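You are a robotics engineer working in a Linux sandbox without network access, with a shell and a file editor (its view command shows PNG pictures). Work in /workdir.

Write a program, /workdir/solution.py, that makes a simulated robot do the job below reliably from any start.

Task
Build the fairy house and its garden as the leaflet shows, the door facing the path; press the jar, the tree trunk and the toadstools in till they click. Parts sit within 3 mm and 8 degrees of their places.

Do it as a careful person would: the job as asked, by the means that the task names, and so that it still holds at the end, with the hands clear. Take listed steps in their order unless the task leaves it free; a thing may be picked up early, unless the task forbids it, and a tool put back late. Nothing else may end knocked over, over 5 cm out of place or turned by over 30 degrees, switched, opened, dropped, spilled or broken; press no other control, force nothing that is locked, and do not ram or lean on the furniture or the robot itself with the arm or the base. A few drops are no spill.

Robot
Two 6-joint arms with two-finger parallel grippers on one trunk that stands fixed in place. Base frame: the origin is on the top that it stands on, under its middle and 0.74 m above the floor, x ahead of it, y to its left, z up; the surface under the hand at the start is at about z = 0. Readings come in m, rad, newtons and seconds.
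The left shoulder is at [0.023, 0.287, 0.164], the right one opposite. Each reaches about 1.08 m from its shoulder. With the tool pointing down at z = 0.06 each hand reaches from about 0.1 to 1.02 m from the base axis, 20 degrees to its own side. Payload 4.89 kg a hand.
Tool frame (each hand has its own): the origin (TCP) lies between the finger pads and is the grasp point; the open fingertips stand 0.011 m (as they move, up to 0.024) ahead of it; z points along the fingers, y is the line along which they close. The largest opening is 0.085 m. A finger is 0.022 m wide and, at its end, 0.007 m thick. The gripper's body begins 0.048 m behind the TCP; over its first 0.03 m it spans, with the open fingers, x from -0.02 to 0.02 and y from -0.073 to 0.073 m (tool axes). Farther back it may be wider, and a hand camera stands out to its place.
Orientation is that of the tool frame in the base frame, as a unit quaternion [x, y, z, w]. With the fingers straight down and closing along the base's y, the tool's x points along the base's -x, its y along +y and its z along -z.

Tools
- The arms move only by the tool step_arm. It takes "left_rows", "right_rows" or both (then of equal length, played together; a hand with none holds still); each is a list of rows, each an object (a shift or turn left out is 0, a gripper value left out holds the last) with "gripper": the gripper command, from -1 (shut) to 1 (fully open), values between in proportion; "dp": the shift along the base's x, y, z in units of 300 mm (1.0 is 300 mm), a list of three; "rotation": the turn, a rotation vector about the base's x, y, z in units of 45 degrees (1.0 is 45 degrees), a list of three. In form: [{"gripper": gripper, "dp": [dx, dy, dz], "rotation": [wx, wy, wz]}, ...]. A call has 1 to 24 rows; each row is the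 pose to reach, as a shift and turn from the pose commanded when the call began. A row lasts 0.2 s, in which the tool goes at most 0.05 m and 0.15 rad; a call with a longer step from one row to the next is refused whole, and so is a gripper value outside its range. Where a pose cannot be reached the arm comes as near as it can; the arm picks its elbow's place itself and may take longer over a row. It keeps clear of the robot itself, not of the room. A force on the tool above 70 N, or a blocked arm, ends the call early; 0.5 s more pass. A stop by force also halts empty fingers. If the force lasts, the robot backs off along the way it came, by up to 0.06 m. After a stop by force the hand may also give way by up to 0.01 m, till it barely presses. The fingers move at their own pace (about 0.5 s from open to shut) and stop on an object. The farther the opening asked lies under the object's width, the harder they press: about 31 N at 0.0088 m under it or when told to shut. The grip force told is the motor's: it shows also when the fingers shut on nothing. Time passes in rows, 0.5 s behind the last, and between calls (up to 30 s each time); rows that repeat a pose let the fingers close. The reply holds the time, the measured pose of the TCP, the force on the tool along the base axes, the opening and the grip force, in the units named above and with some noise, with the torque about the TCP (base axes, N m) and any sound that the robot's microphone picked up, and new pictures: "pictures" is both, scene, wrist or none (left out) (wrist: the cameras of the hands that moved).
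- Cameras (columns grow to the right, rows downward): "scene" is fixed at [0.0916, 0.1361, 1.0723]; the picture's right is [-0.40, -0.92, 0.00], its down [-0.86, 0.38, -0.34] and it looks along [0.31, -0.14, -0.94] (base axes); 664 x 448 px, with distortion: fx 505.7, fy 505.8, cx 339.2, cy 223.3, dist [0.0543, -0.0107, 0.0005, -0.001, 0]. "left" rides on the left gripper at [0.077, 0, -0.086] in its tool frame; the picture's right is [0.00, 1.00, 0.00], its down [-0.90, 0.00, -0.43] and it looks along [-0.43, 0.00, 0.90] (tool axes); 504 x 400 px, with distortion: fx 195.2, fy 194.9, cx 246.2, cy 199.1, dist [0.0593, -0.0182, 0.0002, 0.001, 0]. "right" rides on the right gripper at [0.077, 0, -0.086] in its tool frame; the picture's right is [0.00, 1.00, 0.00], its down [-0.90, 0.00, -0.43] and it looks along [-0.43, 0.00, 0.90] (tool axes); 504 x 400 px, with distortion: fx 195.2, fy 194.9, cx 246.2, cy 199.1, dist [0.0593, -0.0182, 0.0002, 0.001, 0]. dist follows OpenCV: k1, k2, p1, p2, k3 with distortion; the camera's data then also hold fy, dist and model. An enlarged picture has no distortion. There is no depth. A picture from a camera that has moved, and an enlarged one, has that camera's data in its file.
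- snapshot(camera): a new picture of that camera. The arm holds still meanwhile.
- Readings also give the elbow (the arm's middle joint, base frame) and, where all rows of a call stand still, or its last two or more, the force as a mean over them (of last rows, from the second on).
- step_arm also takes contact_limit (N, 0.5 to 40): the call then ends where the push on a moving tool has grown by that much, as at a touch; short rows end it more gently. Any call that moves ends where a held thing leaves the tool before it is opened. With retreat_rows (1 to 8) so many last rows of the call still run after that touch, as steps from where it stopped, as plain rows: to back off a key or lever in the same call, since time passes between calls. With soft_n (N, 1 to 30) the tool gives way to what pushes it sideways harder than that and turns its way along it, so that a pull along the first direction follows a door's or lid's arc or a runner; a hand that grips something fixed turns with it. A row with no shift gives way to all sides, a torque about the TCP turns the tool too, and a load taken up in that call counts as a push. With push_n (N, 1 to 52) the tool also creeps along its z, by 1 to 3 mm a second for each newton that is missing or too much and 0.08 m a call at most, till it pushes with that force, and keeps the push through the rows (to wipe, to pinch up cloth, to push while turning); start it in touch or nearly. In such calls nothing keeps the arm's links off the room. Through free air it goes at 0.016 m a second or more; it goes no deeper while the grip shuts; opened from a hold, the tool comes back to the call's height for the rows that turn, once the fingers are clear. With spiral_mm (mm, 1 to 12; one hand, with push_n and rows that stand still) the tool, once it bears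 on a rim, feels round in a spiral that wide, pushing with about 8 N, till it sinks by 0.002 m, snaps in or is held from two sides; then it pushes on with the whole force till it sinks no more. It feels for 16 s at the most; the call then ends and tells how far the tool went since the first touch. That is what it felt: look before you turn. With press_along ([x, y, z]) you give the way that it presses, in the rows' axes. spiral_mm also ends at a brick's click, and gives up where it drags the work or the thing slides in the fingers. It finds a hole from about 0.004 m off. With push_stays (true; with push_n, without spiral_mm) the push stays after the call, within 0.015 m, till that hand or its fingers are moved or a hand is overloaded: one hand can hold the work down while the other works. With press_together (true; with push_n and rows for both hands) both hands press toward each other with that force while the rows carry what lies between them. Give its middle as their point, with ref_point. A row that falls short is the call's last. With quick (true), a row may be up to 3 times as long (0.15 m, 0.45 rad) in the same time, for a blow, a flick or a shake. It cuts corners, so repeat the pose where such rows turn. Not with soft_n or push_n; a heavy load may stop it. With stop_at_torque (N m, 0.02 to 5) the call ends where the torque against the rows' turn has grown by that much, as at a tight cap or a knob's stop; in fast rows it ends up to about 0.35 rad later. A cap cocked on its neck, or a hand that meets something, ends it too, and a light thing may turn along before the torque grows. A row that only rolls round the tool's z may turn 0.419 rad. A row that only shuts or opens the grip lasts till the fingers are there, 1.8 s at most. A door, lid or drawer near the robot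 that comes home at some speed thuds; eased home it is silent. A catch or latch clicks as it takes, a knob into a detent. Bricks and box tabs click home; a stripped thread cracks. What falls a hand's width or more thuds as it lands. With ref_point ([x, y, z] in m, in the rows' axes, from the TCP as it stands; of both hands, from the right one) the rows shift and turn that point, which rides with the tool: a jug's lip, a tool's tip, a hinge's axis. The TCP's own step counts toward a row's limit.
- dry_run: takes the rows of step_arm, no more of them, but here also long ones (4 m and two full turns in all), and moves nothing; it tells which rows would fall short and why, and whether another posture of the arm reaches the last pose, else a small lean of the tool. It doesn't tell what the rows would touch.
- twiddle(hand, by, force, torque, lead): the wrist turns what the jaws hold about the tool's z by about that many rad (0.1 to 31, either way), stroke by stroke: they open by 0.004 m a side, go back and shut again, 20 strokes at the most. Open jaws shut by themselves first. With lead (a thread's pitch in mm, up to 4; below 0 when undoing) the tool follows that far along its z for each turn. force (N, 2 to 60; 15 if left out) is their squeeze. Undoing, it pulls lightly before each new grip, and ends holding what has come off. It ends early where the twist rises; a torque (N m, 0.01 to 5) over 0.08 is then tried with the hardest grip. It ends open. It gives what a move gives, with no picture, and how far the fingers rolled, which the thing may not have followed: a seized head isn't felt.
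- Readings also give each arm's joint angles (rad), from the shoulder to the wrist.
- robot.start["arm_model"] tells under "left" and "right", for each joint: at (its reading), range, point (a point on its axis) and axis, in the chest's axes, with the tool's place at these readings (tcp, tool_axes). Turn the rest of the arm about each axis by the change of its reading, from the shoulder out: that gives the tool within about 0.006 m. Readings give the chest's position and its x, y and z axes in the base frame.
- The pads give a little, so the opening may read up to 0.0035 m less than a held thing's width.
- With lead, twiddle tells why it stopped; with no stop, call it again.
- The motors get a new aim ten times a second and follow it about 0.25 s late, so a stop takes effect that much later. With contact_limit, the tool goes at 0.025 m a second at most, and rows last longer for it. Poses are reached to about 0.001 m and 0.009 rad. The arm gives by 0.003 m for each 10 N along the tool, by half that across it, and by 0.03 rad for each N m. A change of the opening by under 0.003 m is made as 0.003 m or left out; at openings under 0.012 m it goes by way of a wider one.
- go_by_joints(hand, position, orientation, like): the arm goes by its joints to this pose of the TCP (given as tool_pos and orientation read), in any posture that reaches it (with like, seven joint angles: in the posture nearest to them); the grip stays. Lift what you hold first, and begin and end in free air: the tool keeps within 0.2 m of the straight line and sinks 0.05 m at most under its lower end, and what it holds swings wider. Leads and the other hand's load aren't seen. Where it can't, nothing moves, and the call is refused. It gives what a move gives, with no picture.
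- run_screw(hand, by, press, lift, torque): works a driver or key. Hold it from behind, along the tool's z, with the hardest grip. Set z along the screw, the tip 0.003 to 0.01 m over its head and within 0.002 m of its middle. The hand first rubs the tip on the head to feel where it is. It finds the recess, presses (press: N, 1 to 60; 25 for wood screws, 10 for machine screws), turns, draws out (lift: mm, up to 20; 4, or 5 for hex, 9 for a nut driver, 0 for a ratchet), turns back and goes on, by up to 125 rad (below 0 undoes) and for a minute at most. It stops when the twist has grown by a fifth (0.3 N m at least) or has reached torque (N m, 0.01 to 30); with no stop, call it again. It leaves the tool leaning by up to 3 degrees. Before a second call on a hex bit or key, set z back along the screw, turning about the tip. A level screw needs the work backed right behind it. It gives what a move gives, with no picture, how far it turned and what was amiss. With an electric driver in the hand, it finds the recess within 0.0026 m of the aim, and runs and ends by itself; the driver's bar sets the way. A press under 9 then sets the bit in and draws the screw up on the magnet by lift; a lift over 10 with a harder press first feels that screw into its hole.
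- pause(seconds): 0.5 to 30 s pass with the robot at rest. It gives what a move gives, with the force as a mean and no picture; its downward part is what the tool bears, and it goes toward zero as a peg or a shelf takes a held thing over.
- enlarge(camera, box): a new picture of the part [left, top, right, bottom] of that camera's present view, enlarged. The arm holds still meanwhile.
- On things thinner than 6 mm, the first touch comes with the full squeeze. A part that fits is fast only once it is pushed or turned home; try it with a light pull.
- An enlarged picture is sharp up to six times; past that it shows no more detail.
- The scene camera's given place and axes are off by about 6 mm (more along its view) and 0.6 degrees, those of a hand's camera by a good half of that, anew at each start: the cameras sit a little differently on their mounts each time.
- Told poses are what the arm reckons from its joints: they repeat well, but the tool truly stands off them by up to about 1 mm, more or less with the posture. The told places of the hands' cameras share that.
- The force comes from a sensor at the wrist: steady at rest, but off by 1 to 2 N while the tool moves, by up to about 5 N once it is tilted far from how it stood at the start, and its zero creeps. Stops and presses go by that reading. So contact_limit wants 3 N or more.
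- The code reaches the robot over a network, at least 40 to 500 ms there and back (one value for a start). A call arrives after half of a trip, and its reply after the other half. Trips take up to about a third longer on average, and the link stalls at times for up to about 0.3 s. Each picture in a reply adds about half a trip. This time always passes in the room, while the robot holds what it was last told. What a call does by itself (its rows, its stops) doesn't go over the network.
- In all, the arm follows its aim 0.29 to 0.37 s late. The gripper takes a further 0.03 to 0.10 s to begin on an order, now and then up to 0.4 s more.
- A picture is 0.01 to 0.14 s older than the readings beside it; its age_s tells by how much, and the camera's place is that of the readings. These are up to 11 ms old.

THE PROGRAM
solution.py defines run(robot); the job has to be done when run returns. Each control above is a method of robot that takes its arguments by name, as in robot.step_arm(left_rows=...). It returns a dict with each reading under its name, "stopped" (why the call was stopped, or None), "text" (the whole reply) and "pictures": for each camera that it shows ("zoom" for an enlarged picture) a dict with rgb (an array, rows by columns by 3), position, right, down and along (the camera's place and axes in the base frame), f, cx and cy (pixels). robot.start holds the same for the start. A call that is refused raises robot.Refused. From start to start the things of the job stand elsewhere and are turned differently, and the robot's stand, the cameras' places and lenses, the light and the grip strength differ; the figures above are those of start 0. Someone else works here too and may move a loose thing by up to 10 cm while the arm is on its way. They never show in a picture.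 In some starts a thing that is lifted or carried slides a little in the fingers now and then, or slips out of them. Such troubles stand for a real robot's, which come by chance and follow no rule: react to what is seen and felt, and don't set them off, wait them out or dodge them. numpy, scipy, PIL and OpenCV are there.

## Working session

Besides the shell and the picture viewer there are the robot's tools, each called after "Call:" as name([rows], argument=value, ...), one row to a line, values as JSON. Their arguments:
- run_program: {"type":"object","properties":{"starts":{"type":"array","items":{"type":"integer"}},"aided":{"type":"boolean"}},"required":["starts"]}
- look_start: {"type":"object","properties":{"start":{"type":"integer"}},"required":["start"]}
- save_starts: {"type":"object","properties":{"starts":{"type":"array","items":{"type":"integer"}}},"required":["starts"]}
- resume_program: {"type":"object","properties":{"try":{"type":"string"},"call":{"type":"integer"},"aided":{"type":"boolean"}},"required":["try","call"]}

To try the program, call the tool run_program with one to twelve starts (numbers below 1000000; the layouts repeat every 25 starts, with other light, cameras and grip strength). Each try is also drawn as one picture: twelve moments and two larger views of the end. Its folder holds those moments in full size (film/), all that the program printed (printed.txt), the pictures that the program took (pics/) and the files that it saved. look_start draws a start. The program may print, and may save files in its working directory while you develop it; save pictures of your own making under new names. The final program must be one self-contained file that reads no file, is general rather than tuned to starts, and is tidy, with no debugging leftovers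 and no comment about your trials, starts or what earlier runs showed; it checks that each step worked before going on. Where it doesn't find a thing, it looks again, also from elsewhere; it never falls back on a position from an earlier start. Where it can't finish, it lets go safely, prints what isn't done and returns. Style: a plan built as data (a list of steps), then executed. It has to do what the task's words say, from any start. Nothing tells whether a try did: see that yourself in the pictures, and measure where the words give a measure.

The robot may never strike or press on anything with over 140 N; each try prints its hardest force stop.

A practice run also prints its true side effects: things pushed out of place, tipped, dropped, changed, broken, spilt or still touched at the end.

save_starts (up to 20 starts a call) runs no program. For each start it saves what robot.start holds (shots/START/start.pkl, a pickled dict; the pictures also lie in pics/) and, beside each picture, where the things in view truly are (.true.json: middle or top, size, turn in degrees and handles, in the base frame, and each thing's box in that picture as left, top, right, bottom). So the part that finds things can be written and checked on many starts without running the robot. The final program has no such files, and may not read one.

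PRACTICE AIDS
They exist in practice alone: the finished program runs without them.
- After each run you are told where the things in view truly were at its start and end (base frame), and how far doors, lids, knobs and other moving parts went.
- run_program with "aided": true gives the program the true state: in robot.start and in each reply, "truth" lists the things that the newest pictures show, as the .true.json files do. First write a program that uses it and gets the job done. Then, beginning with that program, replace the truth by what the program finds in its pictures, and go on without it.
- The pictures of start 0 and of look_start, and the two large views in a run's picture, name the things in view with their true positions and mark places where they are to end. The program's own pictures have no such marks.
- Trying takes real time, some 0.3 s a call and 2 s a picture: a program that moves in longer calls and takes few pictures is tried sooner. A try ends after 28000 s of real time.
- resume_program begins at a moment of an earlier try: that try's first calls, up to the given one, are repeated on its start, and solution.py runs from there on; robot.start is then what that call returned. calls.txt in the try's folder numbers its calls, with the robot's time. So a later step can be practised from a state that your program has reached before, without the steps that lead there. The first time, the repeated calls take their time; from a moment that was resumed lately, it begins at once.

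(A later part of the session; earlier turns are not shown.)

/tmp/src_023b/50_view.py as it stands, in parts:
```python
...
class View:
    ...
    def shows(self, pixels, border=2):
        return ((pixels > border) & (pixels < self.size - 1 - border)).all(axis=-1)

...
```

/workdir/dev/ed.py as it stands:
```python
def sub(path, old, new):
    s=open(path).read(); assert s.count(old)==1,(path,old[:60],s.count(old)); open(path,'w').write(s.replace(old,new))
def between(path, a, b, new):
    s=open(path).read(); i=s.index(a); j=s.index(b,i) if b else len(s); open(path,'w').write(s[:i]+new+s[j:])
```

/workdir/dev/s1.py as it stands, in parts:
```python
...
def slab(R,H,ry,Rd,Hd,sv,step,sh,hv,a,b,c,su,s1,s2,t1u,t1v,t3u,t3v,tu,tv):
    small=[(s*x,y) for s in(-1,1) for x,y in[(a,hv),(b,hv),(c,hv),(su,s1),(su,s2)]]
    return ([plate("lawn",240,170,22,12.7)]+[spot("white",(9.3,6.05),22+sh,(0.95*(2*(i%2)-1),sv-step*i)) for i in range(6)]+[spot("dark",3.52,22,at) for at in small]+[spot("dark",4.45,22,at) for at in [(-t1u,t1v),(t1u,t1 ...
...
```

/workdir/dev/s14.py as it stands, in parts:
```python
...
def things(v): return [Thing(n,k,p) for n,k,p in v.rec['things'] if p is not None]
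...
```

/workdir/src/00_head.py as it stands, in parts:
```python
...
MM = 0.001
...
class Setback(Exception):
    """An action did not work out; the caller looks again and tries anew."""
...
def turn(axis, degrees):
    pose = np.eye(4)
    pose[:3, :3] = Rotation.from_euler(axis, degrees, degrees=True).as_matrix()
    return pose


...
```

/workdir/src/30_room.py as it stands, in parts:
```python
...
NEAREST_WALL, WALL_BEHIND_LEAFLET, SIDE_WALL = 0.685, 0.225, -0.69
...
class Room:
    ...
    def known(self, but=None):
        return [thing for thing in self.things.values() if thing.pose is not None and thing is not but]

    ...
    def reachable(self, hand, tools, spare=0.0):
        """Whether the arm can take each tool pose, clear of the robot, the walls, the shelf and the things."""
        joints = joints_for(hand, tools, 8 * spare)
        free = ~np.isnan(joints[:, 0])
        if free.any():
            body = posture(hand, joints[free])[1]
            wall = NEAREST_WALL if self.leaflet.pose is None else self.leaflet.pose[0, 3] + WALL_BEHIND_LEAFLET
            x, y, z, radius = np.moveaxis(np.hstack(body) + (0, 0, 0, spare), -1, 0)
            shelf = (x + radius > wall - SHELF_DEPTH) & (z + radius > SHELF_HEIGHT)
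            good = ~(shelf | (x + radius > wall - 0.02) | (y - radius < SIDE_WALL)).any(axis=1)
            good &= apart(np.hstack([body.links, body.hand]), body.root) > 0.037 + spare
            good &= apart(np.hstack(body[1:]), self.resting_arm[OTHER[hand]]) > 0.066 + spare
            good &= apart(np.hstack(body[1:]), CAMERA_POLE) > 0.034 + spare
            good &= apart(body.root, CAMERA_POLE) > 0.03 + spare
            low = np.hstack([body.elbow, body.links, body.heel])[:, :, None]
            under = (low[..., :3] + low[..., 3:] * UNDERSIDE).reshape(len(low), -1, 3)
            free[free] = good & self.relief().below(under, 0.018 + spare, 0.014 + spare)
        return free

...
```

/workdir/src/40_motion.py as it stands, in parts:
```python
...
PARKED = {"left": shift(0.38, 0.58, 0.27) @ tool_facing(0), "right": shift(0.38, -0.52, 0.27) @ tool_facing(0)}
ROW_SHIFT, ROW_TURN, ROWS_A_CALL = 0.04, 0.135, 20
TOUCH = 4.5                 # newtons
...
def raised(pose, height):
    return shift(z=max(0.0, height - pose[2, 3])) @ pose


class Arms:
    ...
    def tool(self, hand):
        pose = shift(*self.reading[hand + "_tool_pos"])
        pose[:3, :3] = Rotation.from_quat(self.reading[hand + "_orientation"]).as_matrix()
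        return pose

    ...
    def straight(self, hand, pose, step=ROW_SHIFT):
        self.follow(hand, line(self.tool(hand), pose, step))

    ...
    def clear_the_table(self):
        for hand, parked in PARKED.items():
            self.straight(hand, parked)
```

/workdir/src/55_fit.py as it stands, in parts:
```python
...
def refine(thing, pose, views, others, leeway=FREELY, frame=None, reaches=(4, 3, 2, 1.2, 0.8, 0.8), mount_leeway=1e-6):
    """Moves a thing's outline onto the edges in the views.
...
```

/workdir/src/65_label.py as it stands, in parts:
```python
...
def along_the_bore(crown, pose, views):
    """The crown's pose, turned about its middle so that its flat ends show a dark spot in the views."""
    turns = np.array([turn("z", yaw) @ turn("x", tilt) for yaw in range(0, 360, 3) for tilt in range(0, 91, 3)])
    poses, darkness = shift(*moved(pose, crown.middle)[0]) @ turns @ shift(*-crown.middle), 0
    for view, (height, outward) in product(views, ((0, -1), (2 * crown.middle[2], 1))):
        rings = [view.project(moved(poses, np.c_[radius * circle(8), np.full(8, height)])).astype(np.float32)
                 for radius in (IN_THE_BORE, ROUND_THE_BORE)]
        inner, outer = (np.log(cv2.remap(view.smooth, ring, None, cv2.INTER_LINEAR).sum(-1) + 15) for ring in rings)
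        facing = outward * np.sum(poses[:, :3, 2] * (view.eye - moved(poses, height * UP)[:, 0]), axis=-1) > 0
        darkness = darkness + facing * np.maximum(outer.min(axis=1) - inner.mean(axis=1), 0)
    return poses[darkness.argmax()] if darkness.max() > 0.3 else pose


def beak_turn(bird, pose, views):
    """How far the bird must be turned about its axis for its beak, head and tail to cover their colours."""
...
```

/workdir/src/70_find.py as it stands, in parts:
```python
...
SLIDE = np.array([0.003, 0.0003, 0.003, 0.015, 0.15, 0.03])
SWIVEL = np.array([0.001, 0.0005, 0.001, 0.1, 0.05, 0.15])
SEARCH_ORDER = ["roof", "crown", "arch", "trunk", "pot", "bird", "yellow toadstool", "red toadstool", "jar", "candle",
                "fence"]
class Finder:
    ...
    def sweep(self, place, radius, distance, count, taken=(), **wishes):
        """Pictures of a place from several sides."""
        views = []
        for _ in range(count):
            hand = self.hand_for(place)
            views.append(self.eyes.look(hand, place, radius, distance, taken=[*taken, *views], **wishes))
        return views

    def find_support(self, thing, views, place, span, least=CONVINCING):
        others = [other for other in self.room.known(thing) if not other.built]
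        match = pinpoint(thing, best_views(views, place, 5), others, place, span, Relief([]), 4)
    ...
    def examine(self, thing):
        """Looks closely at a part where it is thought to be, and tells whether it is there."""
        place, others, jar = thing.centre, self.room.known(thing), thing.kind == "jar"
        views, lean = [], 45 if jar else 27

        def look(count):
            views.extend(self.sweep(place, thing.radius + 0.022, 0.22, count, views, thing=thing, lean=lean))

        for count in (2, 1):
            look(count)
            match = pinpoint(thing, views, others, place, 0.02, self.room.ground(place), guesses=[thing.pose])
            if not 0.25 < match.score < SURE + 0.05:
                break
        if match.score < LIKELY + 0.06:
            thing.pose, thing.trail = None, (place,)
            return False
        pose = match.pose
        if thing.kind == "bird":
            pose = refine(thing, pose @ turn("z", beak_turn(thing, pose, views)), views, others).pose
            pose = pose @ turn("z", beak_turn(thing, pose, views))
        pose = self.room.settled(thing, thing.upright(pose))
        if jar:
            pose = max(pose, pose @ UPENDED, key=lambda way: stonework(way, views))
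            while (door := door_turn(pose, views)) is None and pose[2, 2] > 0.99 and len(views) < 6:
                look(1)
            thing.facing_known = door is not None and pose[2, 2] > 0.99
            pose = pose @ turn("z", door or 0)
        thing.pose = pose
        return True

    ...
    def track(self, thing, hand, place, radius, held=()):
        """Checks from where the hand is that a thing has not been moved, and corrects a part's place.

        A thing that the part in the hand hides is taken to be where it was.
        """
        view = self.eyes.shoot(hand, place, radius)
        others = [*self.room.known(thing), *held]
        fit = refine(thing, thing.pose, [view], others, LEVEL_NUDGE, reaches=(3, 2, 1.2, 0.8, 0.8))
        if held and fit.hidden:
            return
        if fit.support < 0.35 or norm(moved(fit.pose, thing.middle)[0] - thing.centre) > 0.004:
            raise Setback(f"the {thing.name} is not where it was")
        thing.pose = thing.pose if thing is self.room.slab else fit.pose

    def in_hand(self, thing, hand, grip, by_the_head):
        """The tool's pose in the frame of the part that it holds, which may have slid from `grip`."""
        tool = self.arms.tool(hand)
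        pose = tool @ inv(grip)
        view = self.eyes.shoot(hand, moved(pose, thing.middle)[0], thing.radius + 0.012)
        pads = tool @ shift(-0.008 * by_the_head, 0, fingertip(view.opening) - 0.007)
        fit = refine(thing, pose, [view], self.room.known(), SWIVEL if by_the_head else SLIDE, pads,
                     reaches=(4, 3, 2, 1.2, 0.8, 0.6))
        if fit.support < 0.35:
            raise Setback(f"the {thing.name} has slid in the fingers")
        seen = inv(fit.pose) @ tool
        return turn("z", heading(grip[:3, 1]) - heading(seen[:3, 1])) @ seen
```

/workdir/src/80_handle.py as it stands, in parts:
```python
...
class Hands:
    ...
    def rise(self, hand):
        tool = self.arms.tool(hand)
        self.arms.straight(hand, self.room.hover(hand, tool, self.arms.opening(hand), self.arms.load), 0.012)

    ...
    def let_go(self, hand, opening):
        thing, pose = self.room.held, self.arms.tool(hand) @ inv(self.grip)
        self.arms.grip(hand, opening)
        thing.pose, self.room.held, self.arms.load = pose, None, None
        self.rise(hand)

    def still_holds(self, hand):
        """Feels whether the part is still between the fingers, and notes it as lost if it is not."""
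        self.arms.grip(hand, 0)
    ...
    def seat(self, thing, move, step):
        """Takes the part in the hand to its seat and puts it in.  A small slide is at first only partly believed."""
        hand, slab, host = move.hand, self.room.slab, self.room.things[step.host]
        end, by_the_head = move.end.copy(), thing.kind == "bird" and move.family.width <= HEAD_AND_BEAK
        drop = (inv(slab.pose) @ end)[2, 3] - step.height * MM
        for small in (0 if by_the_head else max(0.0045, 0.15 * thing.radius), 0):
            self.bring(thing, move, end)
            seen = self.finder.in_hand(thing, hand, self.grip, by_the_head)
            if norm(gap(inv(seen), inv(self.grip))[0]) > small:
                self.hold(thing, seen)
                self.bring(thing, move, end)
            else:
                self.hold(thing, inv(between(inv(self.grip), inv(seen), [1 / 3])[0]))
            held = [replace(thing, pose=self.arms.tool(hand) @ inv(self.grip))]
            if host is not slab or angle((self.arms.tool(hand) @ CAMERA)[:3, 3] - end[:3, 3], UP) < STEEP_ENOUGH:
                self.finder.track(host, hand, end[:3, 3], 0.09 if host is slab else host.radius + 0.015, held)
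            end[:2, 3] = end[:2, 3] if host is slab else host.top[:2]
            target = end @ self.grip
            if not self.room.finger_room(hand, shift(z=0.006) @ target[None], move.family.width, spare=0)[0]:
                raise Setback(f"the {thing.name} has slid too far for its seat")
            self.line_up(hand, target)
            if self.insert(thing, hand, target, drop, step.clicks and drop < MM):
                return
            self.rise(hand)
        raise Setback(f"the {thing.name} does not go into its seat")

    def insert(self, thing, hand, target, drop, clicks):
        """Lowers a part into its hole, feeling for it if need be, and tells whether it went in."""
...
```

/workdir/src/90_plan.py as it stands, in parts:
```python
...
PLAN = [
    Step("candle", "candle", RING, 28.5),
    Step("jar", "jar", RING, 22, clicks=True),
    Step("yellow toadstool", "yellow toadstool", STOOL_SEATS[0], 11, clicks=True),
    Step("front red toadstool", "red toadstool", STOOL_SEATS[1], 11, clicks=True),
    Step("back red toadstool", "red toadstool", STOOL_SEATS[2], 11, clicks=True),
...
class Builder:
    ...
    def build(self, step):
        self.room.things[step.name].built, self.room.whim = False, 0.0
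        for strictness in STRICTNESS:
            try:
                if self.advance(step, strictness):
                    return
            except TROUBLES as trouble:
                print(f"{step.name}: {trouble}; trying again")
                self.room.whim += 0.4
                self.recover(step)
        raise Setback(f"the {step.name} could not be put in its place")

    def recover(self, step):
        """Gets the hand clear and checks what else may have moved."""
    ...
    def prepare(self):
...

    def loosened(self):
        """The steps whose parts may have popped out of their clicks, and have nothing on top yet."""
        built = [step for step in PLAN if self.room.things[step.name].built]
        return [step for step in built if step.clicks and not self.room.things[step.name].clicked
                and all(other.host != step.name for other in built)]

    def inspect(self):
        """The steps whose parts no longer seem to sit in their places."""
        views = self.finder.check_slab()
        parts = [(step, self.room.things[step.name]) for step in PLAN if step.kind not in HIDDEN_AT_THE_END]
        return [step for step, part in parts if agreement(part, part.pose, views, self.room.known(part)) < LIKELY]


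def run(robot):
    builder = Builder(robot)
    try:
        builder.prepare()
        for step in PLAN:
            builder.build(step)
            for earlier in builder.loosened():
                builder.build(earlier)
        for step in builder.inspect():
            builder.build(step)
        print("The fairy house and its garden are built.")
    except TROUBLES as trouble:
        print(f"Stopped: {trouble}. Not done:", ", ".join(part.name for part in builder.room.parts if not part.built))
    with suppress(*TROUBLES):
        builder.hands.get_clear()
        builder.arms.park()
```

```bash
cd /workdir; python3 - <<'E'
import sys; sys.path.insert(0,'dev')
from ed import *
sub('src/65_label.py','''"""The crown's pose, turned about its middle so that its flat ends show a dark spot in the views."""''','''"""The crown's pose, turned about its middle so that its ends lie on a dark spot; None if no bore shows."""''')
sub('src/65_label.py','if darkness.max() > 0.3 else pose','if darkness.max() > 0.5 else None')
sub('src/70_find.py','''        views, lean = [], 45 if jar else 27

        def look(count):
            views.extend(self.sweep(place, thing.radius + 0.022, 0.22, count, views, thing=thing, lean=lean))

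        for count in (2, 1):
            look(count)
''','''        views = []

        def look(count, lean):
            views.extend(self.sweep(place, thing.radius + 0.022, 0.22, count, views, thing=thing, lean=lean))

        for count in (2, 1):
            look(count, 45 if jar else 27)
''')
sub('src/70_find.py','''            pose = pose @ turn("z", beak_turn(thing, pose, views))
        pose = self''','''            pose = pose @ turn("z", beak_turn(thing, pose, views))
        if thing.kind == "crown" and not self.room.things["bird"].built:
            while (bored := along_the_bore(thing, pose, views)) is None and len(views) < 6:
                look(1, 45)
            pose = pose if bored is None else refine(thing, bored, views, others).pose
        pose = self''')
sub('src/70_find.py','''len(views) < 6:
                look(1)
''','''len(views) < 6:
                look(1, 45)
''')
sub('src/70_find.py','''SWIVEL = np.array([0.001, 0.0005, 0.001, 0.1, 0.05, 0.15])
''','''SLIDE_OF_A_BALL = np.array([0.004, 0.0003, 0.004, 0.015, 0.015, 0.015])
SWIVEL = np.array([0.001, 0.0005, 0.001, 0.1, 0.05, 0.15])
''')
sub('src/70_find.py','''        fit = refine(thing, pose, [view], self.room.known(), SWIVEL if by_the_head else SLIDE, pads,
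                     reaches=(4, 3, 2, 1.2, 0.8, 0.6))
''','''        leeway = SWIVEL if by_the_head else SLIDE_OF_A_BALL if thing.kind == "crown" else SLIDE
        fit = refine(thing, pose, [view], self.room.known(), leeway, pads, reaches=(4, 3, 2, 1.2, 0.8, 0.6))
''')
sub('src/70_find.py','''> 0.004:
            raise Setback(f"the {thing.name} is not where it was")''','''> 0.004:
            thing.built = False
            raise Setback(f"the {thing.name} is not where it was")''')
sub('src/80_handle.py','''        drop = (inv(slab.pose) @ end)[2, 3] - step.height * MM
''','''        drop, host_clicked = (inv(slab.pose) @ end)[2, 3] - step.height * MM, host.clicked
''')
sub('src/80_handle.py','''            self.rise(hand)
        raise Setback(f"the {thing.name} does not go''','''            self.rise(hand)
            if host.clicked != host_clicked:
                raise Setback(f"the {host.name} has come loose")
        raise Setback(f"the {thing.name} does not go''')
sub('src/90_plan.py','''                self.recover(step)
        raise''','''                self.recover(step)
                self.mend(step)
        raise''')
between('src/90_plan.py','    def loosened(self):','    def inspect(self):','''    def mend(self, step):
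        """Repeats the earlier steps whose parts may have come loose, and have nothing on top yet."""
        for earlier in PLAN[:PLAN.index(step)]:
            part = self.room.things[earlier.name]
            covered = any(other.host == earlier.name and self.room.things[other.name].built for other in PLAN)
            if not (covered or part.built and part.clicked == earlier.clicks):
                self.build(earlier)

''')
sub('src/90_plan.py','''            for earlier in builder.loosened():
                builder.build(earlier)
''','''            builder.mend(step)
''')
sub('src/40_motion.py','''        for hand, parked in PARKED.items():
            self.straight(hand, parked)
''','''        """Parks both arms; a hand may start behind the leaflet, so it goes over it."""
        for hand, parked in PARKED.items():
            for pose in (raised(self.tool(hand), OVER_THE_LEAFLET), raised(parked, OVER_THE_LEAFLET), parked):
                self.straight(hand, pose)
''')
sub('src/40_motion.py','''ROW_SHIFT, ROW_TURN''','''OVER_THE_LEAFLET = 0.286    # the height at which the open fingers pass over it, and the wrist under the shelf
ROW_SHIFT, ROW_TURN''')
sub('src/30_room.py','''            wall = NEAREST_WALL if self.leaflet.pose is None else self.leaflet.pose[0, 3] + WALL_BEHIND_LEAFLET
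''','''            wall = max(NEAREST_WALL, 0 if self.leaflet.pose is None else self.leaflet.pose[0, 3] + WALL_BEHIND_LEAFLET)
''')
E
cat dev/ed.py; sed -n '/def build/,/def inspect/p' src/90_plan.py; grep -n "LEAFLET_TOP" src/*.py
```

```text
def sub(path, old, new):
    s=open(path).read(); assert s.count(old)==1,(path,old[:60],s.count(old)); open(path,'w').write(s.replace(old,new))
def between(path, a, b, new):
    s=open(path).read(); i=s.index(a); j=s.index(b,i) if b else len(s); open(path,'w').write(s[:i]+new+s[j:])
    def build(self, step):
        self.room.things[step.name].built, self.room.whim = False, 0.0
        for strictness in STRICTNESS:
            try:
                if self.advance(step, strictness):
                    return
            except TROUBLES as trouble:
                print(f"{step.name}: {trouble}; trying again")
                self.room.whim += 0.4
                self.recover(step)
                self.mend(step)
        raise Setback(f"the {step.name} could not be put in its place")

    def recover(self, step):
        """Gets the hand clear and checks what else may have moved."""
        thing = self.room.things[step.name]
        with suppress(*TROUBLES):
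            self.hands.get_clear()
            self.arms.park()
            self.finder.check_slab()
            if thing.pose is not None:
                self.finder.look_round(thing.centre)

    def prepare(self):
        self.arms.clear_the_table()
        for attempts_left in (2, 1, 0):
            try:
                return self.finder.map_the_table()
            except TROUBLES:
                self.room.whim += 0.8
                if not attempts_left:
                    raise

    def mend(self, step):
        """Repeats the earlier steps whose parts may have come loose, and have nothing on top yet."""
        for earlier in PLAN[:PLAN.index(step)]:
            part = self.room.things[earlier.name]
            covered = any(other.host == earlier.name and self.room.things[other.name].built for other in PLAN)
            if not (covered or part.built and part.clicked == earlier.clicks):
                self.build(earlier)

    def inspect(self):
src/10_shapes.py:69:    sheet = np.array([(1, 0, 0), unit(np.r_[0, LEAFLET_TOP])])
src/10_shapes.py:89:LEAFLET_TOP = (135, 265)
src/10_shapes.py:103:    "leaflet": [solid("paper", [(x, *side) for x in (-210, 210) for side in ((0, 0), LEAFLET_TOP, (140, 263), (5, 0))]),
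```

```bash
cd /workdir; python3 - <<'E'
import sys; sys.path.insert(0,'dev')
from ed import *
s=open('src/90_plan.py').read()
i=s.index('    def mend('); j=s.index('    def inspect(')
m=s[i:j]; s=s[:i]+s[j:]
k=s.index('    def prepare(')
s=s[:k]+m+s[k:]
open('src/90_plan.py','w').write(s)
E
./build.sh dev/rec.py; awk 'length>120' src/*.py; cd dev; (OPENBLAS_NUM_THREADS=1 python3 fake.py 0 | tail -5) & OPENBLAS_NUM_THREADS=1 python3 s40.py 028; wait
```

```text
2145 solution.py
start102 [0.345, 0.0, 0.016] -90.0 roof [-312.0, 2.0] t0; pot [-260.0, -155.0] t0; crown [-21.0, -47.0] t90; bird [-365.0, -216.0] t107 y-40; fence [111.0, -106.0] t0; fence [205.0, -106.0] t0; fence [111.0, -51.0] t0; fence [205.0, -51.0] t0; arch [265.0, 123.0] t0; jar [-1.0, 0.0] t0 y1; trunk [24.0, 95.0] t93; toadstool [-1.0, 0.0] t1
_start51 [0.297, 0.136, 0.016] -5.0 bird [0.8, 0.8] t0 y0; fence [0.1, 1.0] t0; fence [-0.5, 1.2] t0; jar [-0.6, 0.1] t0 y1; toadstool [-0.4, 1.0] t0
_start53 [0.395, 0.1, 0.016] -90.0 roof [-1.0, 1.0] t0; pot [-1.0, 1.0] t0; crown [0.0, 1.0] t0; bird [1.0, 1.0] t0 y0; jar [0.0, -0.0] t0 y-4
_start56 [0.393, 0.175, 0.016] -91.0 pot [0.5, 1.0] t0; crown [1.0, 0.5] t0; bird [1.0, 0.5] t0 y0; fence [-0.8, 0.7] t0; fence [0.2, 1.1] t0; jar [0.5, 0.0] t0 y0; trunk [1.0, 0.5] t0; toadstool [0.4, 1.0] t0
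_start57 [0.417, 0.137, 0.016] 95.0 roof [0.7, 1.1] t0; pot [0.7, 1.1] t0; bird [-0.6, -0.2] t0 y1; fence [-0.7, 1.7] t0; fence [-0.5, 1.5] t0; fence [-0.7, -0.7] t0; jar [-0.4, 0.1] t0 y0; toadstool [-1.0, 0.5] t1; toadstool [-0.6, 0.9] t0; toadstool [-0.1, -0.0] t2
_start59 [0.365, -0.058, 0.016] -85.0 candle [0.5, -0.9] t0; roof [-0.5, -0.8] t0; pot [-0.5, -0.8] t0; bird [-0.4, 1.7] t0 y0; fence [-0.1, 1.0] t0; fence [0.1, -1.4] t0; fence [0.5, 1.2] t0; jar [0.6, 0.1] t0 y1; toadstool [0.9, -0.7] t1
_start60 [0.345, -0.05, 0.016] -90.0 roof [-1.0, 0.0] t0; pot [-1.0, 1.0] t0; bird [0.0, 0.0] t0 y0; jar [0.0, 0.0] t0 y-3
_start66 [0.276, 0.004, 0.016] -92.0 candle [-174.7, -127.2] t0; roof [-309.6, 10.2] t0; pot [-151.4, 6.7] t0; crown [-230.7, -126.1] t0; bird [-282.1, -114.9] t0 y-64; fence [118.4, -79.2] t0; fence [212.3, -75.9] t0; fence [116.5, -24.2] t0; fence [210.4, -20.9] t0; arch [266.3, 151.3] t0; jar [-221.0, 51.3] t90 y-77; trunk [-105.0, -56.7] t0; toadstool [230.3, 201.9] t73; toadstool [177.5, 80.0] t109; toadstool [70.2, -54.8] t73
_start67 [0.363, 0.052, 0.016] -79.0 bird [1.0, 0.2] t0 y0; fence [0.2, -1.0] t0; jar [0.6, -0.6] t0 y-1; toadstool [0.4, -1.0] t1
_start68 [0.328, -0.046, 0.016] -89.0 roof [-0.5, 1.0] t0; pot [-0.5, 1.0] t0; crown [0.9, 0.5] t1; bird [1.0, 1.5] t1 y0; fence [0.8, 0.7] t0; jar [0.5, -0.0] t0 y0; trunk [0.9, 0.5] t1; toadstool [0.6, 1.0] t0
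_start75 [0.428, 0.013, 0.016] -91.0 bird [0.0, 0.5] t1 y1; fence [0.2, 1.2] t0; fence [0.2, 0.9] t0; jar [-0.5, -0.0] t0 y0; toadstool [0.1, 1.4] t1; toadstool [0.4, 1.0] t0
_start96 [0.401, 0.058, 0.016] -88.0 roof [-1.0, 0.1] t0; pot [-1.0, 0.1] t0; crown [-1.2, -0.9] t1; bird [-1.2, -0.9] t1 y0; fence [0.4, -1.3] t0; jar [0.0, 0.0] t0 y1; trunk [-0.2, -1.0] t1; toadstool [0.2, -1.0] t0
== start 0 19
The fairy house and its garden are built.
134 pictures, t 744.3999999999995 cpu 173
calls 348
```

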